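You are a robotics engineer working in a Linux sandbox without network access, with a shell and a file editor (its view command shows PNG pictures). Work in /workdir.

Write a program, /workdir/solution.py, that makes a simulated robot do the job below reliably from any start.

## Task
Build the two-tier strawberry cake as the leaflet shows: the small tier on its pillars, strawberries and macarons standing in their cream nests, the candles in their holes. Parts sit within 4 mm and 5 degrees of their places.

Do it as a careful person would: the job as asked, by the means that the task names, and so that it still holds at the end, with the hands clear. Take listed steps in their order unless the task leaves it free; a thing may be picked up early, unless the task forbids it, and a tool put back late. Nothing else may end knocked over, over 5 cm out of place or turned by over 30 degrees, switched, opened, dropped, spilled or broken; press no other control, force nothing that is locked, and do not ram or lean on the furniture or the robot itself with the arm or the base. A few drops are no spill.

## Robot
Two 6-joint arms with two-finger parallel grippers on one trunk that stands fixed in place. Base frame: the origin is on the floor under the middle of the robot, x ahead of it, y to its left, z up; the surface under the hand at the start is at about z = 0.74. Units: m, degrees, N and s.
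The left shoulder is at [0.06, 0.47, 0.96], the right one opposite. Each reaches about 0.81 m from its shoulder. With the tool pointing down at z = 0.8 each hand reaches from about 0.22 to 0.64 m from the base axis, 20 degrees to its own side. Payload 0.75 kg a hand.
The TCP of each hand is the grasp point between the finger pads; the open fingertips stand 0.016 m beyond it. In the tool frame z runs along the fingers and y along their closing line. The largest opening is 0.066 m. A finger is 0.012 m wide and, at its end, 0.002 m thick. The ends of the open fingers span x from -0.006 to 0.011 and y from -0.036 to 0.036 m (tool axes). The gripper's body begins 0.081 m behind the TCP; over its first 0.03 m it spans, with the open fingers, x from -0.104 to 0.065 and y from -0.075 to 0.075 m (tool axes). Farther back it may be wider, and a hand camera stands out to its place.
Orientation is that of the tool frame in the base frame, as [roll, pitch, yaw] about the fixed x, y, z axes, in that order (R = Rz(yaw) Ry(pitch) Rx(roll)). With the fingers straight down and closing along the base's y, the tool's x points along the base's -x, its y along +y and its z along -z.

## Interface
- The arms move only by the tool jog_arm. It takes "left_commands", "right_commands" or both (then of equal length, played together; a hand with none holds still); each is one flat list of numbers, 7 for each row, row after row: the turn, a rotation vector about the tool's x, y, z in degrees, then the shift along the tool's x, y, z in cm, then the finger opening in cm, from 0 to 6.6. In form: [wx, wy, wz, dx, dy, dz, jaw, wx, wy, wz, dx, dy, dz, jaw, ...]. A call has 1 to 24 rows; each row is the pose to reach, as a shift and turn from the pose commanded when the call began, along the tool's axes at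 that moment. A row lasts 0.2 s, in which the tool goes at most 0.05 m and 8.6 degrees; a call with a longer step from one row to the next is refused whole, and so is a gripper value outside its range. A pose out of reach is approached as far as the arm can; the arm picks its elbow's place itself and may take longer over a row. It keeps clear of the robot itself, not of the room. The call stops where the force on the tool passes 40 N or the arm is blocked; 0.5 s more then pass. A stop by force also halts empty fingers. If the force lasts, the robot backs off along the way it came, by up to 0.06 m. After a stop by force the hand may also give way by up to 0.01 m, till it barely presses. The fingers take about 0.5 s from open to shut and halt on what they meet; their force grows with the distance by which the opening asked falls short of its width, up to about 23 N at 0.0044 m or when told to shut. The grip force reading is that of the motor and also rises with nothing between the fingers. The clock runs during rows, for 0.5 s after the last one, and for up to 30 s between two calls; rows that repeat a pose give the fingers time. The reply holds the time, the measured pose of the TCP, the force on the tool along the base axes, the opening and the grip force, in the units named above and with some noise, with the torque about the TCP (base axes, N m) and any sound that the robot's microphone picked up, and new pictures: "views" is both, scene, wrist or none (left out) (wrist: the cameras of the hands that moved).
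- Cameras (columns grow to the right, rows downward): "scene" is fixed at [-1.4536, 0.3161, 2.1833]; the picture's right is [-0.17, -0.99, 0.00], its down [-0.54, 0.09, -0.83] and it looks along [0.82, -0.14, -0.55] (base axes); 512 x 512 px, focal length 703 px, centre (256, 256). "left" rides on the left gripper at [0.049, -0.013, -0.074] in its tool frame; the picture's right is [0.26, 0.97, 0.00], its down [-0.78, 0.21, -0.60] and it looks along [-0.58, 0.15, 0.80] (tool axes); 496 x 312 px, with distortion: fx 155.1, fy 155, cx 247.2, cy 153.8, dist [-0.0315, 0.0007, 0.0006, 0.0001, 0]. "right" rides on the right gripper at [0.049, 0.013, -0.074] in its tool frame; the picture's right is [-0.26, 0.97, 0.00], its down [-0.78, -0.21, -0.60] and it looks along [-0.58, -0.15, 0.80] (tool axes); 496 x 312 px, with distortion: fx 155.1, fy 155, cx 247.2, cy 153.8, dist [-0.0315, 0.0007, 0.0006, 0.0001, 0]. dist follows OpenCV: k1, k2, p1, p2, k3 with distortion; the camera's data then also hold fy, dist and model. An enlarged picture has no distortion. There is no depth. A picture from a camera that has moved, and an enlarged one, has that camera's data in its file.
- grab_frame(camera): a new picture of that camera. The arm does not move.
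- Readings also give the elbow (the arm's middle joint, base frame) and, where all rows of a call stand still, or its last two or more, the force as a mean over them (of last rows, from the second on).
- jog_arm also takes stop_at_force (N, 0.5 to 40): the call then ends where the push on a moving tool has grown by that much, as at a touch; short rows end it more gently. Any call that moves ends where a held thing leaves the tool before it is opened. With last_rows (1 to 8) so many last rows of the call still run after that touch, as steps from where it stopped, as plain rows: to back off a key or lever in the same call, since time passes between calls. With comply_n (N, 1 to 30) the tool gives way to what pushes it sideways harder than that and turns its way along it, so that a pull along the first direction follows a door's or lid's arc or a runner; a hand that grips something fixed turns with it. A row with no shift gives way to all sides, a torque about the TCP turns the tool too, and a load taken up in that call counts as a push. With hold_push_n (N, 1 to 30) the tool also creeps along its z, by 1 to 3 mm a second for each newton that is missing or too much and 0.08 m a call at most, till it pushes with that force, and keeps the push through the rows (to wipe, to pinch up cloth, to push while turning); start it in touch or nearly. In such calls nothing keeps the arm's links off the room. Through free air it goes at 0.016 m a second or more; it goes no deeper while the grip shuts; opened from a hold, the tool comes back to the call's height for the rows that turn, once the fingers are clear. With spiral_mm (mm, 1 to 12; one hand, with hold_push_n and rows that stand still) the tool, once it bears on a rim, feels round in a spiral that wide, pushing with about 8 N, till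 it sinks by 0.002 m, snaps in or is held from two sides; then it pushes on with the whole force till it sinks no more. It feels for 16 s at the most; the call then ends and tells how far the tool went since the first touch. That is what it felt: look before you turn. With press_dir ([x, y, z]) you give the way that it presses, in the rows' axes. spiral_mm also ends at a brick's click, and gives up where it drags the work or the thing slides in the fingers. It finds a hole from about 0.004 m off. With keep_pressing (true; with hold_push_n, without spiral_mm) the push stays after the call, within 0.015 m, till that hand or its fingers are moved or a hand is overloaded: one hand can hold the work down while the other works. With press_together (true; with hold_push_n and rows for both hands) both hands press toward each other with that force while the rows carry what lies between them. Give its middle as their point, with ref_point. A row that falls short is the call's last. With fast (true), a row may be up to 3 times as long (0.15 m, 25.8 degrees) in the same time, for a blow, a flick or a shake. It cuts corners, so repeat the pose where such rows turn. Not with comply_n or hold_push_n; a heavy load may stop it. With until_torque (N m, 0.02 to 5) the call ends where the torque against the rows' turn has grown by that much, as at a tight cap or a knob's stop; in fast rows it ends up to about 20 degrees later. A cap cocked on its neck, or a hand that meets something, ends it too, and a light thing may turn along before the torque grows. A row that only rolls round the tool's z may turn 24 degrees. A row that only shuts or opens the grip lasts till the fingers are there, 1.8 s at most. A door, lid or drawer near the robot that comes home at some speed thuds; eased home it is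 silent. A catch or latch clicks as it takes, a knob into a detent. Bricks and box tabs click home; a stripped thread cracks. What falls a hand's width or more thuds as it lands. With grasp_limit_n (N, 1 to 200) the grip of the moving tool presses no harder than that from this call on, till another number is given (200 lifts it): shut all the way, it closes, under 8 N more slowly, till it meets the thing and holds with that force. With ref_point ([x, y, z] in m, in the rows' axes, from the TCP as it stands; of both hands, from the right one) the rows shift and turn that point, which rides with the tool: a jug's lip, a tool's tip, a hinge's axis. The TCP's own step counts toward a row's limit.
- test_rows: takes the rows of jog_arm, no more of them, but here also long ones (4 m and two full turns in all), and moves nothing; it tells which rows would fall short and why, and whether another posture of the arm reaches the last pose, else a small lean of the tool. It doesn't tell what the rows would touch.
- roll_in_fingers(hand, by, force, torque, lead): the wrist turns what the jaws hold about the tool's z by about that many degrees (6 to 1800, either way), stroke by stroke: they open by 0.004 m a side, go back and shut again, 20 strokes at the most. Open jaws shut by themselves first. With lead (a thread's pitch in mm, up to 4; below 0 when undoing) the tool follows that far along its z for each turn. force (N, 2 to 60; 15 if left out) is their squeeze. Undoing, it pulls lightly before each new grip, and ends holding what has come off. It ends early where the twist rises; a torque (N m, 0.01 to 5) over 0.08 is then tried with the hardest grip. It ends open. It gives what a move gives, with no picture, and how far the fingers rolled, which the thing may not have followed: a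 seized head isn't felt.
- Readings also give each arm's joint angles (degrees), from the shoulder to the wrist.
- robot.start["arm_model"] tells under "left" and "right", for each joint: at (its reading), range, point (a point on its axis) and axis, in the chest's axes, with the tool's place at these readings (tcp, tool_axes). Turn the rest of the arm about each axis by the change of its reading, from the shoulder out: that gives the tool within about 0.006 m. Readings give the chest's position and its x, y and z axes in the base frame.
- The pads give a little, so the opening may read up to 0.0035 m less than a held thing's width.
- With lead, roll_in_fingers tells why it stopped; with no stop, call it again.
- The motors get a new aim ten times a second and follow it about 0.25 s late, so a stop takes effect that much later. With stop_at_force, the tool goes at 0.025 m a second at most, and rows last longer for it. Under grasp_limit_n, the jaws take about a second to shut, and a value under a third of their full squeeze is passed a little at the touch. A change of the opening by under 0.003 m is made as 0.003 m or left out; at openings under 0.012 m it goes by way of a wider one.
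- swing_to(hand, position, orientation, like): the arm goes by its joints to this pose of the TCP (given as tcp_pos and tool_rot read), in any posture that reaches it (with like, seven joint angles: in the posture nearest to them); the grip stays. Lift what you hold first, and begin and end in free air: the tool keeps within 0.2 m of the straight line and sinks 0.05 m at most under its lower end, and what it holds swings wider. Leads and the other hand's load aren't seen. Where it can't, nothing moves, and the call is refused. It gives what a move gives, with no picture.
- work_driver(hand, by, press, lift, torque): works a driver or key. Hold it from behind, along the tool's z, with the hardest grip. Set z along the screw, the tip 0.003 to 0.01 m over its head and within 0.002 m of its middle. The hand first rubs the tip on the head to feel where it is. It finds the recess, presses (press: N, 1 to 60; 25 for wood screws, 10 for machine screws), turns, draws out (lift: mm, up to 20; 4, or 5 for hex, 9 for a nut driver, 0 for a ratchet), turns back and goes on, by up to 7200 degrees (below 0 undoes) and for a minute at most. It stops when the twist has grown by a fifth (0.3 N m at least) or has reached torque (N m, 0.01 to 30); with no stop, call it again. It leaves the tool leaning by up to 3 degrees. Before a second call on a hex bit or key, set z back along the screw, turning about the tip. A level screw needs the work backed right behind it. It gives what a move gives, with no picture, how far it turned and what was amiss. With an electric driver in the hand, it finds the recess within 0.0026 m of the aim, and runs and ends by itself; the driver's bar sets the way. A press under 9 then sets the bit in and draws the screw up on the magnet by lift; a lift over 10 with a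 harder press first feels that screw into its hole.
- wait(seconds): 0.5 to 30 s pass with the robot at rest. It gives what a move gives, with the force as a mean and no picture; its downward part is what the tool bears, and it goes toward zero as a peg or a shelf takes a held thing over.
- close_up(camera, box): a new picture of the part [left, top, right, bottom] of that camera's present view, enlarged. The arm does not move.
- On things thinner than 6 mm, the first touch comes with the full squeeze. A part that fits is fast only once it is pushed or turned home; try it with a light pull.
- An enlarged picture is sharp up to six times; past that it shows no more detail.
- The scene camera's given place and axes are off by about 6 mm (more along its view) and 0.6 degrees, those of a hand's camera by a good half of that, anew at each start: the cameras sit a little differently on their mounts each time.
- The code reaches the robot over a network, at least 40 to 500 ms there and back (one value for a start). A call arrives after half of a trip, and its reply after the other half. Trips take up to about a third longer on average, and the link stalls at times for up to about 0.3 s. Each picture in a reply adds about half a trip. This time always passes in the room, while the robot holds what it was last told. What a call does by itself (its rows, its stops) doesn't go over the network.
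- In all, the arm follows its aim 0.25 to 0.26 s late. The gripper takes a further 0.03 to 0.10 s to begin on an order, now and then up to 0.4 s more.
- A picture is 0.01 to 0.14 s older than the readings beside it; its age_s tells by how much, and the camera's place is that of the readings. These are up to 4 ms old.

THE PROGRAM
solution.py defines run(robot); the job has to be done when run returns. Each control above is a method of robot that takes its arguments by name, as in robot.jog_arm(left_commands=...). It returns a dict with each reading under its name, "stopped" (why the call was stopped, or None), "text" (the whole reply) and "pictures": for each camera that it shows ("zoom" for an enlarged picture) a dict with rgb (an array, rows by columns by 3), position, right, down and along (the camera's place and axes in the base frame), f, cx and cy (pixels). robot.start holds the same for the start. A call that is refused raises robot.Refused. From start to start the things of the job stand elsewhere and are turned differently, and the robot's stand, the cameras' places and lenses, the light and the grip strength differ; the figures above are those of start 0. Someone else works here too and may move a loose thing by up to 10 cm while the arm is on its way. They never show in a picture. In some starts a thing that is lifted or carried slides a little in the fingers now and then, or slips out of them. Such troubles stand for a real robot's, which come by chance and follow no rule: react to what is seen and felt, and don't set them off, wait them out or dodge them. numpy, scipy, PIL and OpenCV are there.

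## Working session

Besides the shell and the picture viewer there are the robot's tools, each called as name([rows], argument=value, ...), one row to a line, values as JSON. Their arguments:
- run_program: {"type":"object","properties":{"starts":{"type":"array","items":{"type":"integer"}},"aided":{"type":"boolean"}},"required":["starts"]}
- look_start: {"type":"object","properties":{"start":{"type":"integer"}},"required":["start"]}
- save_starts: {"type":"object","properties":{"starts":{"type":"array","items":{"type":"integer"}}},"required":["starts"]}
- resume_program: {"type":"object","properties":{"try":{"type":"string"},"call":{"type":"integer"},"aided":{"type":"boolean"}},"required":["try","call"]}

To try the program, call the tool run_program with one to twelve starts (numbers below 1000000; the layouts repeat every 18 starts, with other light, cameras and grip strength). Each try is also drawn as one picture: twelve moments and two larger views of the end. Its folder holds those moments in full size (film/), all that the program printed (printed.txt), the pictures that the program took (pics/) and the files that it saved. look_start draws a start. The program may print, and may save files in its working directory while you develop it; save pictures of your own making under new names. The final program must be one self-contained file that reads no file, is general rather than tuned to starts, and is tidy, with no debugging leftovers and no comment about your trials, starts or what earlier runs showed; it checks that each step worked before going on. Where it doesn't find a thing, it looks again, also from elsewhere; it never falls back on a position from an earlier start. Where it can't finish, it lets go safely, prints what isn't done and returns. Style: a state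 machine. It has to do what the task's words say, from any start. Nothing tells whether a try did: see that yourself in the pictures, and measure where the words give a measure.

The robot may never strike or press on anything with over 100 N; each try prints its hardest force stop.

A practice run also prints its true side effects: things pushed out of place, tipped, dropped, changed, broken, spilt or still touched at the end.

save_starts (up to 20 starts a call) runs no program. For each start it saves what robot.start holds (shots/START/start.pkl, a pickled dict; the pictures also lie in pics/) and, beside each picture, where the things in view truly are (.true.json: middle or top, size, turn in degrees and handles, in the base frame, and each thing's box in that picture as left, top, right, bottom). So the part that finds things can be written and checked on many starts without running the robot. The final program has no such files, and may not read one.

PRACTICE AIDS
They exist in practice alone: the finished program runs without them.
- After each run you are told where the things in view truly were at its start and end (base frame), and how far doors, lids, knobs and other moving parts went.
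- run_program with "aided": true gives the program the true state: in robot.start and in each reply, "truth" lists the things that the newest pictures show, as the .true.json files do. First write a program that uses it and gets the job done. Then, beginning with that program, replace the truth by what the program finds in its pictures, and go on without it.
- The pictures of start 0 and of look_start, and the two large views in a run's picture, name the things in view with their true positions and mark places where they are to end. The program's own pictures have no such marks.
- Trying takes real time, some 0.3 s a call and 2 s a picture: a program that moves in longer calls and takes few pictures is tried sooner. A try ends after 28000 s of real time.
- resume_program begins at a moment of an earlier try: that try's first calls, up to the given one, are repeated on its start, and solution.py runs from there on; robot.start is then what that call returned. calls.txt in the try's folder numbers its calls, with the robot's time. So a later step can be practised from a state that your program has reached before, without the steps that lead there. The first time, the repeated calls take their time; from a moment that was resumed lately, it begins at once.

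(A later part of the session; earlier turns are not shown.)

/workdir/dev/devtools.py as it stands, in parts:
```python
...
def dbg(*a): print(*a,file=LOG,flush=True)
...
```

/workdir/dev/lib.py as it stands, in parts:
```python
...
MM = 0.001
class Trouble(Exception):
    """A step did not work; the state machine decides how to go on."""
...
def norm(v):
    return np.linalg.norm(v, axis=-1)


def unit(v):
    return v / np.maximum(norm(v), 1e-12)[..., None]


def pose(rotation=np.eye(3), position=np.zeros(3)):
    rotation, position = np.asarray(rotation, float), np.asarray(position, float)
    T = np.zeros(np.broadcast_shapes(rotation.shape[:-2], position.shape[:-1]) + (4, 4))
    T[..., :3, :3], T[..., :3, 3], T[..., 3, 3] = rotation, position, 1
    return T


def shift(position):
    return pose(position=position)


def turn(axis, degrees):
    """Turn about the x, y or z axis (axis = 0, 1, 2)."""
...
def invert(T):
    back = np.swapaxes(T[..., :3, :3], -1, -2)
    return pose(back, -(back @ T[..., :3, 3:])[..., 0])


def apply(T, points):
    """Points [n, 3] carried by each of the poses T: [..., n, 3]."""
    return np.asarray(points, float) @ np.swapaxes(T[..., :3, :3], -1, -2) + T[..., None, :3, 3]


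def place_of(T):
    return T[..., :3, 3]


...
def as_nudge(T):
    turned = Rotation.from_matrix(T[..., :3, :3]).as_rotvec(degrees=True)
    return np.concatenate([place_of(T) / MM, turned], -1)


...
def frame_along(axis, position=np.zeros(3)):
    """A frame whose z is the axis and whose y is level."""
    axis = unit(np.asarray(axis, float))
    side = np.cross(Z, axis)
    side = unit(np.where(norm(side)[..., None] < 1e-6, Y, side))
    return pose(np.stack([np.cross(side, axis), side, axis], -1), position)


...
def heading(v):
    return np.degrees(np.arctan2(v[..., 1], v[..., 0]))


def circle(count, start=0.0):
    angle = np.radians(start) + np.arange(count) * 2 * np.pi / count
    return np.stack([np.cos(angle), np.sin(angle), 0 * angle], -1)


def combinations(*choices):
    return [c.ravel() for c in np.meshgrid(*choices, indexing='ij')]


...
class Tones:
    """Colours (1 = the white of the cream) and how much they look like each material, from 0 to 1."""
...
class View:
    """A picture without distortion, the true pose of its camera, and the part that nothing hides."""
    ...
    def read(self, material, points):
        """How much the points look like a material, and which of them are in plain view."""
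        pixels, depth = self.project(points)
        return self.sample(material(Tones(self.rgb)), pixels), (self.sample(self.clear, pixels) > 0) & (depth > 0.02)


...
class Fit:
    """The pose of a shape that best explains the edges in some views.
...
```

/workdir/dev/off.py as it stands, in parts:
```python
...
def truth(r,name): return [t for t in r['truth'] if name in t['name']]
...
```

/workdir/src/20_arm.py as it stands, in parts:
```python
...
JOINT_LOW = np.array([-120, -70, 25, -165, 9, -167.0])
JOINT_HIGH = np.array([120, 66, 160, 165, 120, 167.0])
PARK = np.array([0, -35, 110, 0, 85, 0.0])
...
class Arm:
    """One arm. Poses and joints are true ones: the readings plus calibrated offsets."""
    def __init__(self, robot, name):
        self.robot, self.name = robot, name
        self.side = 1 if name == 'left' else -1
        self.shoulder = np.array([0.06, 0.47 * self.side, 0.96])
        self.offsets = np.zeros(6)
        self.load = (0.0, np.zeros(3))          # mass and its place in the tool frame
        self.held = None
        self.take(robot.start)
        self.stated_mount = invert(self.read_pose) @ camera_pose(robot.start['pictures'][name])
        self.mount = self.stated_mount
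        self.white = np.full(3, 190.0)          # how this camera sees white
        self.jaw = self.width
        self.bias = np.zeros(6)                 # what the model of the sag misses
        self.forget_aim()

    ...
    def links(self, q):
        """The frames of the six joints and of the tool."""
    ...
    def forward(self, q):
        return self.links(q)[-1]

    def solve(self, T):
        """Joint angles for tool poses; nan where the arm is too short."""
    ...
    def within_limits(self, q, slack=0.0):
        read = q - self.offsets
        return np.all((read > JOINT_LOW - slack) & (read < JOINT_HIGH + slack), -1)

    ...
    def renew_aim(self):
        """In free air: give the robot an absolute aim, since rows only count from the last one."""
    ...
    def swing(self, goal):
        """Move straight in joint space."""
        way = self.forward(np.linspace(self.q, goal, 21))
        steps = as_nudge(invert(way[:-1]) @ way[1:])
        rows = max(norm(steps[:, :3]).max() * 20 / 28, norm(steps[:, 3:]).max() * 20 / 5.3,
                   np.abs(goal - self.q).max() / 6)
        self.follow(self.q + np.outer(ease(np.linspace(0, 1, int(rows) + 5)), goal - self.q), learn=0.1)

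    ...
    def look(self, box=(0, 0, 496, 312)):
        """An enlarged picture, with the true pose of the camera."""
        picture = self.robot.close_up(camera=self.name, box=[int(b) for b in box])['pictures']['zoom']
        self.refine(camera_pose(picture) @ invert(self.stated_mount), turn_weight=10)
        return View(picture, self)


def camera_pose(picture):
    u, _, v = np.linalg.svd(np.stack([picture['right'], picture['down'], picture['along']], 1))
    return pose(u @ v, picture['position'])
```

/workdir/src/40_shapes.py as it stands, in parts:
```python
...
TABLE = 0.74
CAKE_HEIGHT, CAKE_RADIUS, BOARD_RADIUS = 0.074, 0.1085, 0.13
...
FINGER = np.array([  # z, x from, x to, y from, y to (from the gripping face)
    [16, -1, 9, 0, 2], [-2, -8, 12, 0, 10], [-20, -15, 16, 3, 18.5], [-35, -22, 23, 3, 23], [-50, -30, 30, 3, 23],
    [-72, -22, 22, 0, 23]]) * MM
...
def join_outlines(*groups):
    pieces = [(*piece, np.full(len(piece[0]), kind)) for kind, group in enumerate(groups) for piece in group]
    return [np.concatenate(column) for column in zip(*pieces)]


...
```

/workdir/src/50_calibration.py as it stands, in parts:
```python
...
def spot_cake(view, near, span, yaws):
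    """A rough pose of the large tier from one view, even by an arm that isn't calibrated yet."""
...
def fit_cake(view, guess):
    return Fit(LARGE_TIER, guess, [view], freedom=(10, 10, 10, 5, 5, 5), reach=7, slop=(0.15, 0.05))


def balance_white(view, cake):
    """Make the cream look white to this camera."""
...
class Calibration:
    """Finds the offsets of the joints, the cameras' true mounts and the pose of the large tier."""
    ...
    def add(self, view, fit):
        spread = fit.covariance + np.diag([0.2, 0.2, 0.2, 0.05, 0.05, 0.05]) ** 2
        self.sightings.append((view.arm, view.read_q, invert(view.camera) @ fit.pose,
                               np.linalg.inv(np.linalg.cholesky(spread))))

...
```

```bash
cd /workdir && cat src/30_vision.py src/40_shapes.py src/50_calibration.py dev/t.py
```

```text
# ---------------------------------------------------------------------------
# Pictures, colours, and fitting known shapes to the edges in pictures
# ---------------------------------------------------------------------------

def ramp(x, low, high):
    return np.clip((x - low) / (high - low), 0, 1)


class Tones:
    """Colours (1 = the white of the cream) and how much they look like each material, from 0 to 1."""

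    def __init__(self, rgb):
        total = rgb.sum(-1) + 0.05
        self.red, self.blue = (rgb[..., 0] - rgb[..., 1]) / total, (rgb[..., 2] - rgb[..., 1]) / total
        self.light = total / 3

    def icing(self):
        return ramp(self.red + self.blue, 0, 0.13) * ramp(self.red, 0.32, 0.2) * ramp(self.light, 0.2, 0.4)

    def cream(self):
        return ramp(self.red + self.blue, 0.13, 0) * ramp(self.light, 0.2, 0.4)

    def hole(self):
        return ramp(self.light, 1.1, 0.2)

    def board(self):
        return ramp(self.red + self.blue, -0.03, -0.25)

    def berry(self):
        return ramp(self.red + self.blue / 2, 0.13, 0.42) * ramp(self.light, 0.04, 0.12)

    def macaron(self):
        return ramp(-self.red - self.blue / 3, -0.01, 0.09) * ramp(self.blue, -0.3, -0.22) * ramp(self.light, 0.1, 0.25)

    def white(self):
        return ramp(np.hypot(self.red, self.blue), 0.09, 0.02) * ramp(self.light, 0.3, 0.55)

    def candle(self):
        return ramp(self.blue - self.red, 0.03, 0.17) * ramp(self.light, 0.3, 0.5)


class View:
    """A picture without distortion, the true pose of its camera, and the part that nothing hides."""

    def __init__(self, picture, arm):
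        self.arm, self.read_q = arm, arm.read_q
        self.camera = arm.tool @ arm.mount
        self.f, self.centre = picture['f'], np.array([picture['cx'], picture['cy']])
        self.rgb = cv2.GaussianBlur(picture['rgb'].astype(np.float32), (0, 0), 0.7) / arm.white.astype(np.float32)
        self.clear = np.zeros(self.rgb.shape[:2], np.uint8)
        self.clear[2:-2, 2:-2] = 1
        for finger in finger_points(arm.width):
            self.hide(apply(arm.tool, finger), 2 + 0.012 * self.f)

    def project(self, points, camera=None):
        """Pixels of points [..., 3], and their depths."""
        camera = self.camera if camera is None else camera
        seen = (points - place_of(camera)) @ camera[:3, :3]
        depth = seen[..., 2]
        return self.centre + self.f * seen[..., :2] / np.maximum(depth, 1e-4)[..., None], depth

    def hide(self, points, margin=2):
        pixels, depth = self.project(points)
        if np.sum(depth > 0.004) > 2:
            hull = cv2.convexHull(np.clip(pixels[depth > 0.004], -2e4, 2e4).astype(np.int32))
            cv2.fillConvexPoly(self.clear, hull, 0)
            cv2.polylines(self.clear, [hull], True, 0, int(2 * margin) + 1)

    def sample(self, image, pixels):
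        flat = np.clip(np.nan_to_num(pixels.reshape(-1, 2)) - 0.5, -9, 9999).astype(np.float32)
        grid = np.pad(flat, ((0, -len(flat) % 512 + 512), (0, 0))).reshape(-1, 512, 2)
        values = cv2.remap(image, grid, None, cv2.INTER_LINEAR).reshape((-1,) + image.shape[2:])
        return values[:len(flat)].reshape(pixels.shape[:-1] + image.shape[2:])

    def read(self, material, points):
        """How much the points look like a material, and which of them are in plain view."""
        pixels, depth = self.project(points)
        return self.sample(material(Tones(self.rgb)), pixels), (self.sample(self.clear, pixels) > 0) & (depth > 0.02)


def edge_equations(view, shape, T, reach, floor):
    """Seek a shape's outline within reach of where the pose T puts it.

    Returns, for each edge found, its offset in mm and how a nudge of the pose changes that offset,
    and the number of outline points in plain view.
    """
    camera = invert(T) @ view.camera
    points, normals, kinds = shape.outline(place_of(camera))
    pixels, depth = view.project(points, camera)
    shown = (depth > 0.02) & (view.sample(view.clear, pixels) > 0) & (apply(T, points)[:, 2] > floor)
    points, normals, kinds, pixels, depth = (a[shown] for a in (points, normals, kinds, pixels, depth))
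    if len(points) < 6:
        return np.zeros(0), np.zeros((0, 6)), len(points)
    slant = (normals @ camera[:3, :3])[:, :2]
    gain = view.f * MM / depth / norm(slant)                    # pixels for a mm along the normal
    span = int(np.clip(reach * np.median(gain), 2, 70))
    steps = np.arange(-span - 3, span + 3.01, 0.5)
    line = pixels[:, None] + steps[:, None] * unit(slant)[:, None]
    tones = Tones(view.sample(view.rgb, line))
    profile = np.choose(kinds[:, None], [material(tones) for material in shape.materials])
    drop = ndimage.correlate1d(profile, np.array([1, 2, 3, 3, 2, 0, -2, -3, -3, -2, -1]) / 11)
    drop *= ndimage.minimum_filter1d(view.sample(view.clear, line), 7)
    drop, steps = drop[:, 5:-5], steps[5:-5]
    best = np.clip(np.argmax(drop * (1 - 0.4 * np.abs(steps) / span), 1), 1, len(steps) - 2)
    before, peak, after = (drop[np.arange(len(best)), best + k] for k in (-1, 0, 1))
    found = (peak > 0.2) & (peak >= before) & (peak >= after)
    offsets = (steps[best] + 0.25 * (before - after) / np.minimum(before - 2 * peak + after, -1e-6)) / gain
    slopes = np.hstack([normals, np.cross(points, normals) / MM * np.pi / 180])
    return offsets[found], slopes[found], len(points)


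class Fit:
    """The pose of a shape that best explains the edges in some views.

    freedom: how far (mm, degrees, along the shape's own axes) the pose may be from the guess.
    Each view may be off by a little by itself, as the calibration is not perfect.
    """

    def __init__(self, shape, guess, views, freedom, reach=5.0, floor=0.0, slop=(0.35, 0.15)):
        stiffness = np.concatenate([np.asarray(freedom, float)] + [np.repeat(slop, 3)] * len(views)) ** -2.0
        x = np.zeros(len(stiffness))
        self.pose, self.shown, self.matched = guess, np.zeros(len(views)), np.zeros(len(views))
        for reach in np.geomspace(reach, min(reach, 0.9), 6):
            edges = [edge_equations(view, shape, self.pose @ nudge(x[6 * k + 6:6 * k + 12]), reach, floor)
                     for k, view in enumerate(views)]
            step = np.zeros(len(x))
            for _ in range(4):
                H, g = np.diag(stiffness), -stiffness * x
                for k, (offsets, slopes, self.shown[k]) in enumerate(edges):
                    J = np.zeros((len(slopes), len(x)))
                    J[:, :6] = J[:, 6 * k + 6:6 * k + 12] = slopes
                    left = offsets - J @ step
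                    noise = 0.12 + 0.3 * norm(place_of(views[k].camera) - place_of(guess)) / views[k].f / MM
                    weights = min(1, 30 / max(len(left), 1)) / (noise ** 2 * (1 + (left / (noise + reach / 5)) ** 2))
                    H, g = H + J.T * weights @ J, g + J.T * weights @ offsets
                    self.matched[k] = np.sum(np.abs(left) < 2.5 * noise)
                step = np.linalg.solve(H, g)
            x += step
            self.pose = self.pose @ nudge(step[:6])
        self.covariance = np.linalg.inv(H)[:6, :6]
        self.doubt = np.sqrt(np.diag(self.covariance))
        self.support = self.matched.sum() / max(self.shown.sum(), 10)
# ---------------------------------------------------------------------------
# The shapes of the hand and of the cake's parts (written in mm)
# ---------------------------------------------------------------------------

TABLE = 0.74
CAKE_HEIGHT, CAKE_RADIUS, BOARD_RADIUS = 0.074, 0.1085, 0.13
NEST_HEIGHT = 0.007
HOLES = turn(2, 45 + 90 * np.arange(4)) @ shift(0.04277 * X)
ROUND_NESTS = turn(2, 45 + 90 * np.arange(4)) @ shift(0.0847 * X)
SQUARE_NESTS = turn(2, 90 * np.arange(4)) @ shift(0.0877 * X)
FINGER = np.array([  # z, x from, x to, y from, y to (from the gripping face)
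    [16, -1, 9, 0, 2], [-2, -8, 12, 0, 10], [-20, -15, 16, 3, 18.5], [-35, -22, 23, 3, 23], [-50, -30, 30, 3, 23],
    [-72, -22, 22, 0, 23]]) * MM


def finger_points(opening, count=23):
    """Points along the four long edges of each finger, in the tool frame."""
    z = np.linspace(FINGER[-1, 0], FINGER[0, 0], count)
    x0, x1, y0, y1 = (np.interp(z, FINGER[::-1, 0], FINGER[::-1, k]) for k in range(1, 5))
    edges = np.vstack([np.stack([x, y + opening / 2, z], 1) for x in (x0, x1) for y in (y0, y1)])
    return edges, edges * [1, -1, 1]


def tube_outline(centres, tangents, radius, eye):
    normals = unit(np.cross(tangents, centres - eye))
    return np.vstack([centres + radius * normals, centres - radius * normals]), np.vstack([normals, -normals])


def rim_outline(centre, radius, count, eye, far_side=False):
    outward = circle(count, 3)
    points = centre + radius * outward
    normals = unit(np.cross(np.cross(Z, outward), points - eye))
    normals *= np.sign(np.sum(normals * outward, 1))[:, None]
    keep = (np.sum((eye - points) * outward, 1) < -0.005) | (not far_side)
    return points[keep], normals[keep]


def round_nest_outline(centre, eye):
    return tube_outline(centre + 3.5 * MM * Z + 17.96 * MM * circle(24), np.cross(Z, circle(24)), 3.33 * MM, eye)


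def join_outlines(*groups):
    pieces = [(*piece, np.full(len(piece[0]), kind)) for kind, group in enumerate(groups) for piece in group]
    return [np.concatenate(column) for column in zip(*pieces)]


class LargeTier:
    """Its origin is the middle of its top; x points at a square nest."""
    materials = (Tones.cream, Tones.hole, Tones.icing)

    def outline(self, eye):
        cream = [round_nest_outline(centre, eye) for centre in place_of(ROUND_NESTS)]
        spread = np.linspace(-0.65, 0.65, 6)[:, None]
        for nest in SQUARE_NESTS:
            for out, along in ((13.27 * X, 15.06 * Y), (15.06 * Y, 13.27 * X)):
                for sign in (1, -1):
                    centres = apply(nest, (sign * out + spread * along + 3.5 * Z) * MM)
                    cream.append(tube_outline(centres, nest[:3, :3] @ along, 3.2 * MM, eye))
        holes = [rim_outline(centre - 1.3 * MM * Z, 7.31 * MM, 24, eye) for centre in place_of(HOLES)]
        return join_outlines(cream, holes, [rim_outline(-0.5 * MM * Z, CAKE_RADIUS, 120, eye, far_side=True)])


LARGE_TIER = LargeTier()
# ---------------------------------------------------------------------------
# Calibration: the large tier is the target that both hands' cameras measure
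# ---------------------------------------------------------------------------

def cake_template(yaw, scale, cell):
    half = int(0.13 / cell)
    template = np.zeros((2 * half + 1,) * 2, np.float32)
    corners = np.array([[1, 1, 0], [1, -1, 0], [-1, -1, 0], [-1, 1, 0]]) * [0.0133, 0.0151, 0]

    def cells(frame, points):
        return np.round((apply(turn(2, yaw) @ frame, points)[..., :2] * scale / cell + half) * 16).astype(np.int32)

    cv2.fillPoly(template, [cells(np.eye(4), 0.116 * circle(60))], -1, shift=4)
    cv2.fillPoly(template, [cells(np.eye(4), 0.107 * circle(60))], 0.3, shift=4)
    cv2.polylines(template, [*cells(ROUND_NESTS, 0.018 * circle(24)), *cells(SQUARE_NESTS, corners)], True, -2, 3,
                  shift=4)
    return template / scale ** 2


def spot_cake(view, near, span, yaws):
    """A rough pose of the large tier from one view, even by an arm that isn't calibrated yet."""
    cell, level = 0.002, TABLE + CAKE_HEIGHT
    line = np.arange(-span - 0.13, span + 0.13, cell)
    x, y = np.meshgrid(near[0] + line, near[1] + line)
    pink, shown = view.read(Tones.icing, np.stack([x, y, 0 * x + level], -1))
    best = (-np.inf,)
    for yaw, scale in zip(*combinations(yaws, (0.92, 1, 1.08))):
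        template = cake_template(yaw, scale, cell)
        _, score, _, corner = cv2.minMaxLoc(cv2.matchTemplate((pink - 0.5) * shown, template, cv2.TM_CCORR))
        best = max(best, (score, yaw, scale, *line[np.add(corner, len(template) // 2)]))
    _, yaw, scale, dx, dy = best
    eye = place_of(view.camera)
    return shift(eye + (np.array([near[0] + dx, near[1] + dy, level]) - eye) / scale) @ turn(2, yaw)


def fit_cake(view, guess):
    return Fit(LARGE_TIER, guess, [view], freedom=(10, 10, 10, 5, 5, 5), reach=7, slop=(0.15, 0.05))


def balance_white(view, cake):
    """Make the cream look white to this camera."""
    rings = apply(cake @ ROUND_NESTS, 0.018 * circle(24) + 5 * MM * Z).reshape(-1, 3)
    pixels, _ = view.project(rings)
    colours = view.sample(view.rgb, pixels)[view.sample(view.clear, pixels) > 0]
    if len(colours) > 20:
        view.arm.white = view.arm.white * np.median(colours, 0)


class Calibration:
    """Finds the offsets of the joints, the cameras' true mounts and the pose of the large tier."""

    def __init__(self, arms):
        self.arms, self.sightings = arms, []

    def add(self, view, fit):
        spread = fit.covariance + np.diag([0.2, 0.2, 0.2, 0.05, 0.05, 0.05]) ** 2
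        self.sightings.append((view.arm, view.read_q, invert(view.camera) @ fit.pose,
                               np.linalg.inv(np.linalg.cholesky(spread))))

    def solve(self, cake):
        """Returns the cake's pose and each sighting's misfit in standard deviations."""
        owner, read_q, seen, whiten = (np.array(column) for column in zip(*self.sightings))
        expected = np.concatenate([[1.2, 0.3, 0.3, 3, 3, 3, 4, 4, 4, 0.4, 0.4, 0.4]] * 2 + [[200, 200, 1, 20]])

        def cake_at(x):
            return shift([*(place_of(cake)[:2] + x[24:26] * MM), TABLE + CAKE_HEIGHT + x[26] * MM]) @ turn(
                2, heading(cake[:3, 0]) + x[27])

        def misfits(x):
            cameras = np.zeros_like(seen)
            for arm, own in zip(self.arms, x[:24].reshape(2, 12)):
                cameras[owner == arm] = (arm.forward(read_q[owner == arm] + own[:6])
                                         @ shift(own[6:9] * MM) @ arm.stated_mount @ nudge([0, 0, 0, *own[9:]]))
            return (whiten @ as_nudge(invert(cameras @ seen) @ cake_at(x))[..., None])[..., 0]

        x = np.zeros(28)
        for scale in (30, 5, 2):
            x = least_squares(lambda x: np.concatenate([misfits(x).ravel(), x / expected]), x, loss='cauchy',
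                              f_scale=scale, x_scale=np.minimum(expected, 3), max_nfev=25).x
        for arm, own in zip(self.arms, x[:24].reshape(2, 12)):
            arm.offsets = own[:6]
            arm.mount = shift(own[6:9] * MM) @ arm.stated_mount @ nudge([0, 0, 0, *own[9:]])
        return cake_at(x), norm(misfits(x)) / np.sqrt(6)
from off import *
ims=[]; rng=np.random.default_rng(0)
for s in (12,2,7):
    log,arms=load(9,s); tr=truth(log[0][2],'large')[0]; cal=Calibration(list(arms.values())); t=time.time(); sup=[]
    for i,v in enumerate(views(log,arms)):
        g=spot_cake(v,tr['centre'],0.07,np.arange(-12,13,4)); f=fit_cake(v,g); sup.append((f.support,f.matched[0]))
        if f.support>.5: cal.add(v,f)
        if i%45==0: balance_white(v,f.pose); print(v.arm.white)
        if i in(5,60): ims.append(draw(v,LARGE_TIER,f.pose,z=1))
    print('t',(time.time()-t)/90,np.percentile(sup,[0,5,20,50],axis=0).T); t=time.time()
    C,m=cal.solve(g); print(time.time()-t,place_of(C)*1000,heading(C[:3,0]),tr['centre'],tr['yaw'],np.percentile(m,[50,90,100]))
    ref={}
    for h,a in arms.items(): print(a.offsets,as_nudge(a.mount@invert(a.stated_mount))); ref[h]=(a.offsets.copy(),a.mount.copy())
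    S=cal.sightings
    for n in (7,10,14):
      E=[]
      for rep in range(4):
        cal.sightings=[S[i] for a in arms.values() for i in rng.choice([j for j,x in enumerate(S) if x[0] is a],n,replace=False)]; C2,_=cal.solve(g)
        for h,a in arms.items():
            Q=np.array([x[1] for x in S if x[0] is a]); E+=list(norm(place_of(invert(C2)@a.forward(Q+a.offsets))-place_of(invert(C)@a.forward(Q+ref[h][0])))*1000)
      print(n,np.percentile(E,[50,90,100]))
show(ims,3)
```

```bash
cd /workdir && cat dev/build.sh dev/devtools.py dev/off.py dev/mont.py dev/p.sh
```

```text
#!/bin/bash
# usage: dev/build.sh [experiment.py]  -> solution.py
cd /workdir; python3 - "$@" <<'P'
import glob,sys
parts=[open(f).read().strip('\n') for f in sorted(glob.glob('src/*.py'))]
lib='\n\n\n'.join(parts)+'\n'
open('dev/lib.py','w').write(lib)
if len(sys.argv)>1: lib+='\n\n'+open('dev/devtools.py').read()+'\n\n'+open(sys.argv[1]).read()
open('solution.py','w').write(lib); compile(lib,'solution.py','exec')
P
import pickle, time, traceback
np.set_printoptions(precision=2,suppress=True,linewidth=200)
LOG=open('dbg.txt','w')
def dbg(*a): print(*a,file=LOG,flush=True)
class Rec:
    def __init__(s,robot):
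        s.r=robot; s.log=[('start',{},robot.start)]; s.start=robot.start; s.Refused=robot.Refused; s.last=robot.start
    def __getattr__(s,n):
        def f(**k):
            r=getattr(s.r,n)(**k); s.log.append((n,k,r))
            if 'time_s' in r: s.last=r
            return r
        return f
    def save(s,name='log.pkl'): pickle.dump(s.log,open(name,'wb'))
def radial(arm,p,tilt,roll=0,daz=0):
    p=np.asarray(p,float); return shift(p)@turn(2,heading(p-arm.shoulder)+daz)@turn(1,180-tilt)@turn(2,roll)
def truth(r,name): return [t for t in r['truth'] if name in t['name']]
def run(robot):
    rb=Rec(robot)
    try: experiment(rb)
    except Exception: dbg(traceback.format_exc()); print(traceback.format_exc()[-300:])
    rb.save(); LOG.close()
import pickle,sys,glob,time,os
sys.path.insert(0,'/workdir/dev'); from lib import *; from mont import mont
np.set_printoptions(precision=2,suppress=True,linewidth=200)
def load(run,start=''):
    log=pickle.load(open(glob.glob(f'/workdir/runs/{run:03d}_start{start}*/log.pkl')[0],'rb'))
    class RB: start=log[0][2]
    return log,{h:Arm(RB,h) for h in('left','right')}
def views(log,arms):
    for i,(n,k,r) in enumerate(log[1:]):
        if 'left_tcp_pos' in r:
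            for a in arms.values(): a.take(r)
        if n=='close_up' and k['camera']!='scene':
            a=arms[k['camera']]; p=r['pictures']['zoom']; a.refine(camera_pose(p)@invert(a.stated_mount),10); v=View(p,a); v.i=i+1; v.raw=p['rgb']; yield v
def draw(v,shape=None,T=None,im=None,col=(0,255,0),z=2):
    if im is None:
        im=np.clip(v.rgb*200,0,255).astype(np.uint8)[...,::-1].copy(); c,_=cv2.findContours(v.clear,cv2.RETR_LIST,cv2.CHAIN_APPROX_NONE); cv2.drawContours(im,c,-1,(0,200,255),1); im=cv2.resize(im,None,fx=z,fy=z,interpolation=cv2.INTER_CUBIC)
    if shape is not None:
        cam=invert(T)@v.camera; p,n,k=shape.outline(place_of(cam))
        for u in v.project(p,cam)[0]:
            if np.abs(u).max()<2000: cv2.circle(im,tuple(np.round((u*z-.5)*16).astype(int)),14,col,-1,cv2.LINE_AA,4)
    return im
def truth(r,name): return [t for t in r['truth'] if name in t['name']]
def show(ims,cols,size=None):
    mont(ims,cols,'/workdir/dev/m.png',size)
if os.path.exists('/workdir/dev/m.png'): os.remove('/workdir/dev/m.png')
import sys, cv2, numpy as np
def mont(ims,cols,out,size=None):
    if size: ims=[cv2.resize(i,None,fx=size/max(i.shape[:2]),fy=size/max(i.shape[:2]),interpolation=cv2.INTER_AREA if size<max(i.shape[:2]) else cv2.INTER_CUBIC) for i in ims]
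    h=max(i.shape[0] for i in ims); w=max(i.shape[1] for i in ims)
    rows=(len(ims)+cols-1)//cols
    M=np.zeros((rows*h,cols*w,3),np.uint8)
    for k,i in enumerate(ims): M[k//cols*h:k//cols*h+i.shape[0],k%cols*w:k%cols*w+i.shape[1]]=i
    cv2.imwrite(out,M)
if __name__=='__main__':
    import os
    if os.path.exists('dev/m.png'): os.remove('dev/m.png')
    cols=int(sys.argv[1]); size=int(sys.argv[2]); ims=[]
    for f in sys.argv[3:]:
        i=cv2.imread(f); cv2.putText(i,f.split('/')[-1][:-4],(3,12),0,0.45,(0,255,255),1); ims.append(i)
    mont(ims,cols,'dev/m.png',size or None)
#!/bin/bash
d=$(ls -d /workdir/runs/*_start$1 /workdir/runs/*_start$1_* 2>/dev/null | sort | tail -1); [ -z "$1" ] && d=$(ls -d /workdir/runs/* | tail -1); echo $d; cat $d/dbg.txt | sed 's/  */ /g'
```

```bash
cd /workdir && rm -f dev/cal0.pkl dev/cal1.pkl && python3 - <<'P'
import re
p='src/50_calibration.py'; s=open(p).read()
s=s.replace("return template / scale ** 2","return template / np.float32(scale ** 2)")
s=s.replace("cv2.matchTemplate((pink - 0.5) * shown, template, cv2.TM_CCORR)","cv2.matchTemplate(pink, template, cv2.TM_CCORR)")
s=s.replace("    best = (-np.inf,)\n","    pink, best = np.float32((pink - 0.5) * shown), (-np.inf,)\n")
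open(p,'w').write(s)
P
dev/build.sh && time python3 dev/t.py; df -h /workdir | tail -1; du -sh runs
```

```text
[220.49 207.11 205.48]
[203.11 193.99 188.18]
t 0.05361154874165853 [[  0.01   0.02   0.37   0.46]
 [  3.     7.45 159.6  229.  ]]
0.1593639850616455 [488.19  -5.48 814.46] 0.44193997460777495 [0.493, -0.005, 0.781] -89.0 [0.75 1.39 1.84]
[ 1.67  0.38 -0.19 -3.51  0.13  2.17] [ 1.77  0.62 -2.15  0.15 -0.06 -0.05]
[-0.17  0.07 -0.03  0.26  1.86  2.35] [-1.38 -1.1   0.56 -0.07  0.05  0.04]
/dev/vda        252G  1.8G   80G   3% /
370M	runsTraceback (most recent call last):
  File "/workdir/dev/t.py", line 18, in <module>
    cal.sightings=[S[i] for a in arms.values() for i in rng.choice([j for j,x in enumerate(S) if x[0] is a],n,replace=False)]; C2,_=cal.solve(g)
                                                        ~~~~~~~~~~^^^^^^^^^^^^^^^^^^^^^^^^^^^^^^^^^^^^^^^^^^^^^^^^^^^^^^^^^^
  File "numpy/random/_generator.pyx", line 920, in numpy.random._generator.Generator.choice
ValueError: Cannot take a larger sample than population when replace is False

real	0m5.407s
user	0m5.408s
sys	0m0.176s
```

```bash
cd /workdir && sed -i 's/if f.support>.5/if f.support>.3/' dev/t.py && time python3 dev/t.py
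```

```text
[220.49 207.11 205.48]
[203.11 193.99 188.18]
t 0.057706167962816024 [[  0.01   0.02   0.37   0.46]
 [  3.     7.45 159.6  229.  ]]
0.17772889137268066 [488.93  -5.39 814.69] 0.6303029940739969 [0.493, -0.005, 0.781] -89.0 [0.84 1.57 1.99]
[ 1.61  0.41 -0.27 -3.51  0.14  2.25] [ 1.55  0.49 -2.09  0.13 -0.03 -0.04]
[-0.23  0.2  -0.13  0.18  1.8   2.09] [-1.74 -0.58 -0.4  -0.05  0.17  0.03]
7 [0.6  0.94 1.33]
10 [0.41 0.73 0.86]
14 [0.32 0.5  0.75]
[207.1  201.34 197.59]
[175.55 168.25 161.77]
t 0.062253562609354655 [[  0.01   0.03   0.39   0.48]
 [  2.     9.   194.8  234.5 ]]
0.21388649940490723 [554.81  55.85 813.32] 0.8892106095032937 [0.551, 0.06, 0.781] -89.0 [0.76 1.15 2.62]
[-0.37  0.07  0.11  2.23 -2.32 -4.  ] [ 1.51 -0.09  2.31  0.17  0.26  0.05]
[-0.72  0.1   0.14  0.87 -0.6  -1.27] [ 2.03  2.49 -0.14  0.02 -0.03 -0.04]
7 [0.51 1.55 2.52]
10 [0.44 0.76 0.89]
14 [0.34 0.77 0.89]
[227.06 223.21 225.06]
[182.79 173.51 166.27]
t 0.0550176911883884 [[  0.01   0.02   0.41   0.51]
 [  3.    10.45 190.   250.  ]]
0.15989351272583008 [459.85  57.7  814.63] 7.904226542902113 [0.461, 0.056, 0.781] -172.0 [0.59 0.96 1.13]
[ 0.91  0.1  -0.06 -2.45 -0.02 -1.34] [-4.21  1.14  6.39 -0.3   0.02  0.02]
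[-1.03  0.1  -0.19  3.04  0.71  0.17] [-3.23  3.1   0.   -0.33  0.01 -0.04]
7 [0.35 1.15 1.62]
10 [0.18 0.69 0.94]
14 [0.16 0.87 1.12]
real	0m22.505s
user	0m22.998s
sys	0m0.411s
```

View /workdir/dev/m.png

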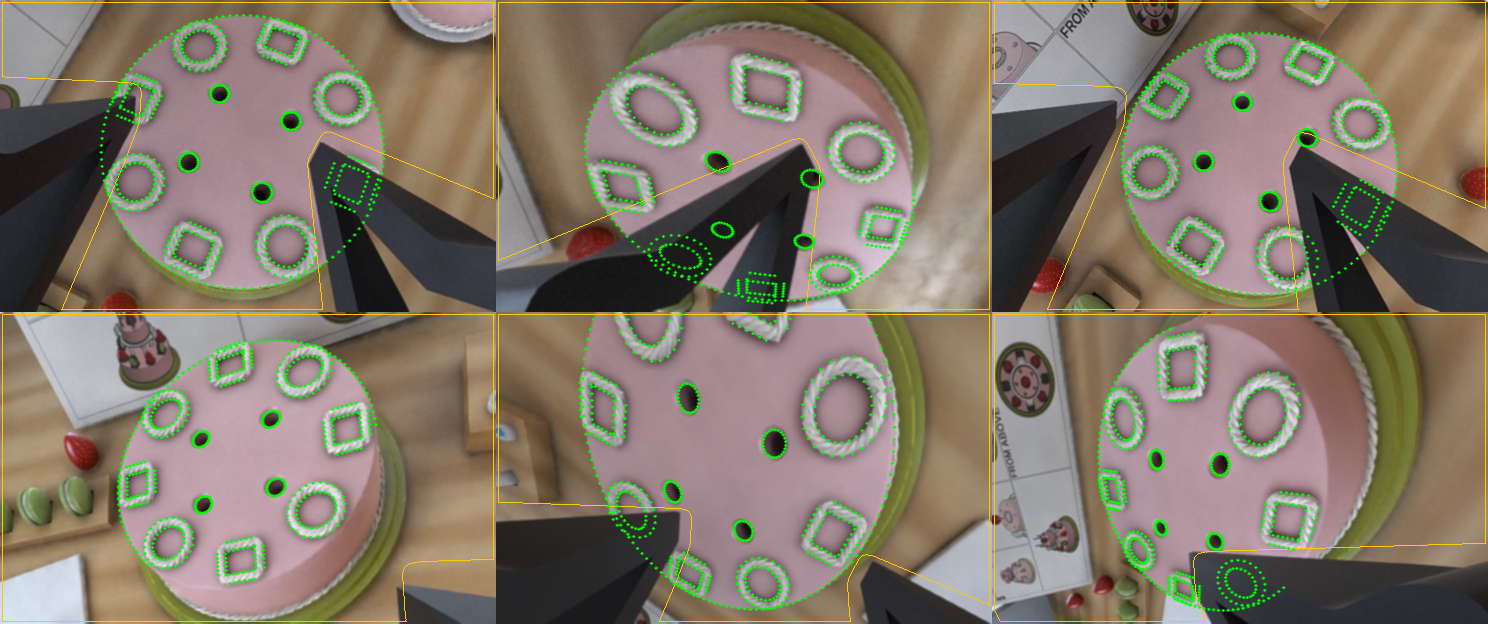

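```bash
cd /workdir && python3 - <<'P'
p='src/40_shapes.py'; s=open(p).read()
a=s.index("class LargeTier:")
s=s[:a]+'''class Solid:
    """A body turned about z, made of convex pieces. Each is a list of (radius, z) from its foot up."""
    cell, border = 0.5 * MM, 0.04

    def __init__(self, *pieces, materials=()):
        self.pieces, self.materials = [np.array(piece) * MM for piece in pieces], materials
        profile = np.vstack(self.pieces)
        self.radius, self.foot, self.top = profile[:, 0].max(), profile[:, 1].min(), profile[:, 1].max()
        self.middle = (self.foot + self.top) / 2 * Z
        self.size = np.hypot(self.radius, (self.top - self.foot) / 2)
        self.corner = np.array([0, self.foot - self.border])
        r, z = np.meshgrid(np.arange(0, self.radius + self.border, self.cell),
                           np.arange(self.corner[1], self.top + self.border, self.cell), indexing='ij')
        inside = r <= self.radius_at(z)
        self.field = (ndimage.distance_transform_edt(~inside) - ndimage.distance_transform_edt(inside)) * self.cell
        self.rings = [np.vstack([r * circle(48) + z * Z for r, z in piece]) for piece in self.pieces]
        levels = np.linspace(self.foot, self.top, int((self.top - self.foot) / 0.007) + 2)
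        self.skin = np.vstack([self.radius_at(z) * circle(8) + z * Z for z in levels])

    def radius_at(self, z):
        return np.max([np.interp(z, piece[:, 1], piece[:, 0], -1, -1) for piece in self.pieces], 0)

    def distance(self, points):
        cells = (np.stack([norm(points[..., :2]), points[..., 2]], -1) - self.corner) / self.cell
        near = np.clip(np.round(cells), 0, np.array(self.field.shape) - 1).astype(int)
        return self.field[near[..., 0], near[..., 1]] + np.maximum(norm(cells - near) - 1, 0) * self.cell

    def outline(self, eye):
        """Points of the silhouette, the normals of the planes that touch it there, and their materials."""
        gaze = frame_along(self.middle - eye)[:3, :3]
        hulls = []
        for rings in self.rings[:len(self.materials)]:
            seen = (rings - eye) @ gaze
            corners = rings[cv2.convexHull(np.float32(seen[:, :2] / seen[:, 2:]), returnPoints=False)[:, 0]]
            corners = np.vstack([corners, corners[0]])
            hulls.append((corners, unit(np.cross(corners[1:] - eye, corners[:-1] - eye))))
        groups = []
        for corners, normals in hulls:
            along = np.append(0, np.cumsum(norm(np.diff(unit(corners - eye), axis=0)))) * norm(self.middle - eye)
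            index = np.interp(np.arange(0, along[-1], 1.5 * MM), along, np.arange(len(corners)))
            first = index.astype(int)
            points = corners[first] + (index - first)[:, None] * (corners[first + 1] - corners[first])
            free = np.all([((points - eye) @ sides.T).max(1) > -0.05 * MM for _, sides in hulls], 0)
            groups.append([(points[free], normals[first][free])])
        return join_outlines(*groups)


class Block:
    def __init__(self, low, high):
        self.middle, self.half = np.add(low, high) / 2 * MM, np.subtract(high, low) / 2 * MM
        self.size = norm(self.half)
        self.skin = self.middle + self.half * np.stack(combinations(*[(-1, 1)] * 3), 1)

    def distance(self, points):
        beyond = np.abs(points - self.middle) - self.half
        return norm(np.maximum(beyond, 0)) + np.minimum(beyond.max(-1), 0)

    def spheres(self, radius):
        """Centres and radii of spheres that stand in for the block."""
        spans = np.maximum(self.half - 0.85 * radius * MM, 0)
        lines = [np.linspace(-span, span, int(np.ceil(2 * span / (1.3 * radius * MM))) + 1) for span in spans]
        return np.column_stack([self.middle + np.stack(combinations(*lines), 1), np.full(np.prod(
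            [len(line) for line in lines]), radius * MM)])


class LargeTier(Solid):
    """Its origin is the middle of its top; x points at a square nest."""

    def __init__(self):
        super().__init__([(130, -74), (130, -66)], [(117, -66), (117, -58)], [(110, -58), (110, 0)],
                         [(106, 0), (106, 7)], materials=(Tones.cream, Tones.hole, Tones.icing))

'''+s[s.index("    def outline(self, eye):",a):].replace("LARGE_TIER = LargeTier()","").rstrip()+'''


LARGE_TIER = LargeTier()
STRAWBERRY = Solid([(9, 0), (14, 3), (16.5, 10), (15.5, 18), (11, 29), (5, 36), (0.5, 38)], materials=[Tones.berry])
PILLAR = Solid([(7, 0), (7, 104)], materials=[Tones.white])
MACARON = Solid([(10, -10), (16, -8), (18, -4), (18, 4), (16, 8), (10, 10)], materials=[Tones.macaron])
CANDLE = Solid([(3, 30), (3, 81)], [(7, 20), (7, 30)], [(2, 0), (2, 20)], materials=[Tones.candle, Tones.white])
PLATFORM = Block((-400, -560, 0), (200, 560, 840))
HAND = np.vstack([Block((-25, -75, -97), (25, 75, -72)).spheres(15), Block((25, -22, -105), (65, 22, -72)).spheres(16),
                  Block((-108, -25, -135), (20, 25, -95)).spheres(24), Block((-28, -28, -225), (28, 28, -130)).spheres(34)])


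def finger_spheres(opening):
    rows = []
    for z in np.array([15, 12, 9, 5, 0, -6, -13, -21, -30, -41, -53, -64]) * MM:
        x0, x1, y0, y1 = (np.interp(z, FINGER[::-1, 0], FINGER[::-1, k]) for k in range(1, 5))
        radius = (y1 - y0) / 2
        rows += [(x, side * (opening / 2 + y0 + radius), z, radius * 1.1)
                 for x in np.linspace(x0 + radius, x1 - radius, 3) for side in (1, -1)]
    return np.array(rows)
'''
open(p,'w').write(s)
P
cat > src/55_world.py <<'E'
# ---------------------------------------------------------------------------
# What is known of the table, and how to move and look without touching it
# ---------------------------------------------------------------------------

GRID_CELL = 0.01
GRID = np.stack(np.meshgrid(np.arange(0.1, 0.95, GRID_CELL), np.arange(-0.75, 0.755, GRID_CELL),
                            TABLE + np.arange(0, 0.3, GRID_CELL), indexing='ij'), -1)
TALLEST = 0.16          # space that has not been seen counts as filled to this height
FAR = 0.05              # greater clearances are all alike


class Thing:
    def __init__(self, shape, pose):
        self.shape, self.pose = shape, pose

    @property
    def middle(self):
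        return apply(self.pose, [self.shape.middle])[0]

    def distance(self, points):
        return self.shape.distance((points - place_of(self.pose)) @ self.pose[:3, :3])


def body_spheres(arm, q, opening=None):
    """Spheres [..., n, 4] that fill the forearm, the hand and what it holds."""
    frames = arm.links(q)
    own = [HAND, finger_spheres(arm.width if opening is None else opening)]
    if arm.held:
        skin = apply(arm.grip, arm.held.shape.skin)
        own.append(np.column_stack([skin, np.full(len(skin), MM)]))
    own = np.vstack(own)
    centres = np.concatenate([apply(frames[2], np.outer(np.linspace(0, 0.26, 7), Z)), apply(frames[-1], own[:, :3])], -2)
    radii = np.broadcast_to(np.append(np.full(7, 0.04), own[:, 3]), centres.shape[:-1])
    return np.concatenate([centres, radii[..., None]], -1)


class World:
    def __init__(self, robot):
        self.arms = Arm(robot, 'left'), Arm(robot, 'right')
        self.things = [Thing(PLATFORM, np.eye(4))]
        self.random = np.random.default_rng(0)
        self.set_clutter(GRID[..., 2] < TABLE + TALLEST)

    def other(self, arm):
        return self.arms[arm is self.arms[0]]

    def set_clutter(self, filled):
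        self.clutter = (ndimage.distance_transform_edt(~filled) - ndimage.distance_transform_edt(filled)) * GRID_CELL

    def clutter_clearance(self, spheres):
        cells = np.moveaxis(spheres[..., :3] - GRID[0, 0, 0], -1, 0) / GRID_CELL
        return (ndimage.map_coordinates(self.clutter, cells, order=1, mode='nearest') - spheres[..., 3]).min(-1)

    def clearance(self, spheres, ignore=()):
        """From the table and the known things."""
        points, radii = spheres[..., :3], spheres[..., 3]
        gaps = np.minimum(points[..., 2] - TABLE - radii, FAR)
        for thing in self.things:
            if thing not in ignore and not any(arm.held is thing for arm in self.arms):
                near = norm(points - thing.middle) - radii < thing.shape.size + FAR
                gaps[near] = np.minimum(gaps[near], thing.distance(points[near]) - radii[near])
        return gaps.min(-1)

    def room(self, arm, q):
        """The least clearance of an arm in free air, also from clutter and from the other arm."""
        spheres, other = body_spheres(arm, q), self.other(arm)
        return np.min([self.clearance(spheres), self.clutter_clearance(spheres),
                       spheres_apart(spheres, body_spheres(other, other.q)) - 0.03], 0)

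    def travel(self, arm, goal):
        """Swing to joint angles, by way of higher postures where something is in between."""
        def raised(q, by):
            return np.clip(q + by * np.array([0, -1, 0.3, 0, 0.7, 0]), JOINT_LOW + 3, JOINT_HIGH - 3)

        start = arm.q
        routes = [[start, goal]]
        for by in (10, 22, 40):
            routes += [[start, raised((start + goal) / 2, by), goal], [start, raised(start, by), raised(goal, by), goal]]
        routes += [[start, raised(start, 25), PARK, raised(goal, 25), goal], [start, PARK, goal]]
        routes += [[start, raised((start + goal) / 2 + self.random.normal(0, 25, 6), 20), goal] for _ in range(20)]
        ends = self.room(arm, np.array([start, goal]))
        best = (-np.inf, None)
        for route in routes:
            way = np.vstack([np.linspace(a, b, int(np.abs(b - a).max() / 2.5) + 3) for a, b in zip(route, route[1:])])
            run = np.append(0, np.cumsum(norm(np.diff(place_of(arm.forward(way)), axis=0))))
            wanted = np.minimum(np.minimum(ends[0] + 0.15 * run, ends[1] + 0.15 * (run[-1] - run)), 0.028)
            spare = (self.room(arm, way) - wanted).min()
            best = max(best, (spare, route), key=lambda option: option[0])
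            if spare > -0.003:
                break
        if best[0] < -0.012:
            raise Trouble(f'no free way for the {arm.name} arm')
        for q in best[1][1:]:
            arm.swing(q)

    def vantage(self, arm, target, distances, cost, lowest=20, ignore=(), allowed=None):
        """Joint angles from which the camera sees the target past the fingers, at the least cost(q, direction)."""
        def spread(low, high):
            return self.random.uniform(low, high, 9000)

        towards = turn(2, spread(0, 360)) @ turn(1, np.degrees(np.arccos(spread(np.sin(np.radians(lowest)), 1))))
        cameras = (shift(target) @ towards @ shift(np.outer(spread(*distances), Z)) @ turn(0, 180)
                   @ turn(2, spread(0, 360)) @ turn(1, spread(-28, 28)) @ turn(0, -spread(17, 27)))
        q = arm.solve(cameras @ invert(arm.mount))
        reached = arm.within_limits(q, slack=-4)
        q, eyes = q[reached], place_of(cameras)[reached]
        order = np.argsort(cost(q, unit(eyes - target)))
        for batch in np.array_split(order, len(order) // 40 + 1):
            sight = target + np.linspace(0.02, 0.2, 19)[:, None] * unit(eyes[batch] - target)[:, None]
            good = ((self.room(arm, q[batch]) > 0.02)
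                    & (self.clearance(np.pad(sight, ((0, 0), (0, 0), (0, 1))), ignore) > 0.004))
            if allowed:
                good &= allowed(q[batch])
            if good.any():
                return q[batch[np.argmax(good)]]
        raise Trouble(f'the {arm.name} camera has no place to look from')


def spheres_apart(these, those):
    these, those = these[..., these.reshape(-1, *these.shape[-2:])[0, :, 3] > 0.009, :], those[those[:, 3] > 0.009]
    return (norm(these[..., None, :3] - those[:, :3]) - these[..., None, 3] - those[:, 3]).min((-1, -2))
E
python3 - <<'P'
p='/workdir/src/20_arm.py'; s=open(p).read()
s=s.replace("        self.held = None\n","        self.held = self.grip = None            # the thing in the fingers and its pose in the tool frame\n")
s=s.replace("        self.mount = self.stated_mount\n","        self.mount = self.stated_mount\n        self.lens = robot.start['pictures'][name]\n")
s=s.replace('''        return View(picture, self)

''','''        return View(picture, self)

    def look_at(self, target, radius):
        """A picture that just holds a ball of that radius."""
        camera, lens = self.tool @ self.mount, self.lens
        seen = apply(invert(camera) @ frame_along(target - place_of(camera), target), radius * circle(12))
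        flat = seen[:, :2] / np.maximum(seen[:, 2:], 0.02)
        flat /= 1 - lens.get('dist', [0])[0] * np.sum(flat ** 2, 1, keepdims=True)
        pixels, frame = flat * lens['f'] + [lens['cx'], lens['cy']], np.array(lens['rgb'].shape[1::-1])
        size = frame * np.clip((np.ptp(pixels, axis=0) / frame).max(), 1 / 6, 1)
        corner = np.clip((pixels.min(0) + pixels.max(0) - size) / 2, 0, frame - size)
        return self.look([*corner, *(corner + size)])

''')
open(p,'w').write(s)

p='/workdir/src/50_calibration.py'; s=open(p).read()
s=s.replace('''    return Fit(LARGE_TIER, guess, [view], freedom=(10, 10, 10, 5, 5, 5), reach=7, slop=(0.15, 0.05))
''','''    fit = Fit(LARGE_TIER, guess, [view], freedom=(10, 10, 10, 5, 5, 5), reach=7, slop=(0.15, 0.05))
    return fit if fit.support > 0.3 and fit.matched.sum() > 80 else None
''')
s+='''

def find_cake(world, arm):
    """Look from high up, at one stretch of the table after another, till the large tier shows."""
    for x, y in ((0.48, 0), (0.55, 0.1), (0.4, -0.1), (0.6, -0.15), (0.4, 0.25), (0.48, 0)):
        target = np.array([x, y, TABLE + CAKE_HEIGHT])
        world.travel(arm, world.vantage(arm, target, (0.3, 0.36), lambda q, side: norm(q - PARK) / 300 - side[:, 2]))
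        view = arm.look_at(target, 0.22)
        brightest = view.rgb.min(-1) > np.percentile(view.rgb.min(-1), 99)
        arm.white = arm.white * np.median(view.rgb[brightest], 0)
        guess = spot_cake(arm.look_at(target, 0.22), target, 0.2, np.arange(-45, 45, 5))
        view = arm.look_at(place_of(guess), 0.13)
        fit = fit_cake(view, spot_cake(view, place_of(guess), 0.03, np.arange(-45, 45, 4)))
        if fit:
            balance_white(view, fit.pose)
            return fit.pose
    raise Trouble('the large tier is nowhere to be seen')


def calibrate(world, count=12):
    """Each camera measures the large tier from postures as unlike each other as can be. Returns its pose."""
    calibration = Calibration(world.arms)
    for arm in world.arms:
        world.travel(world.other(arm), PARK)
        cake, visited, seen = find_cake(world, arm), [], 0

        def likeness(q, side):
            gaps = [norm((q - old) * [1, 1.5, 1.5, 1, 1.3, 0.7]) for old in visited or [q + 1]]
            return np.maximum(np.abs(q[:, [3, 5]]) - [80, 125], 0).sum(1) - np.min(gaps, 0)

        while seen < count:
            if len(visited) > 2 * count:
                raise Trouble(f'the {arm.name} camera could not be calibrated')
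            visited.append(world.vantage(arm, place_of(cake), (0.19, 0.33), likeness, lowest=42))
            world.travel(arm, visited[-1])
            view = arm.look_at(place_of(cake), 0.125)
            fit = fit_cake(view, spot_cake(view, place_of(cake), 0.06, heading(cake[:3, 0]) + np.arange(-8, 9, 4)))
            if fit:
                calibration.add(view, fit)
                seen += 1
                if seen in (4, count):
                    cake, misfits = calibration.solve(cake)
    return cake, misfits
'''
open(p,'w').write(s)
P
cat > dev/e1.py <<'E'
def begin(rb):
    w=World(rb); t=time.time()
    for a in w.arms: a.renew_aim()
    C,m=calibrate(w); tr=truth(rb.start,'large')[0]
    dbg('cal',time.time()-t,len(rb.log),place_of(C)*1000,heading(C[:3,0]),tr['centre'],tr['yaw'],m)
    for a in w.arms: dbg(a.offsets,as_nudge(a.mount@invert(a.stated_mount)),a.white)
    w.cake=Thing(LARGE_TIER,C); w.things.append(w.cake)
    rb.log.append(('cal',{},dict(cake=C,arms={a.name:(a.offsets,a.mount,a.white) for a in w.arms})))
    return w
def experiment(rb):
    w=begin(rb)
    for arm in w.arms[::-1]:
        w.travel(w.other(arm),PARK); s=arm.side
        for (x,y,az) in ((.33,.05,60),(.62,.08,120),(.7,.25,170),(.68,.48,200),(.45,.5,250),(.45,.28,0),(.3,.35,300),(.55,.35,110)):
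            t=np.array([x,s*y,TABLE]); d=unit(np.array([np.cos(np.radians(az)),s*np.sin(np.radians(az)),1.5]))
            w.travel(arm,w.vantage(arm,t,(.3,.38),lambda q,side:norm(side-d)+norm(q-PARK)/400,lowest=35))
            arm.look((0,0,260,164)); arm.look((236,0,496,164))
    dbg(rb.last['time_s'])
E
dev/build.sh dev/e1.py
```

```text
(no output)
```

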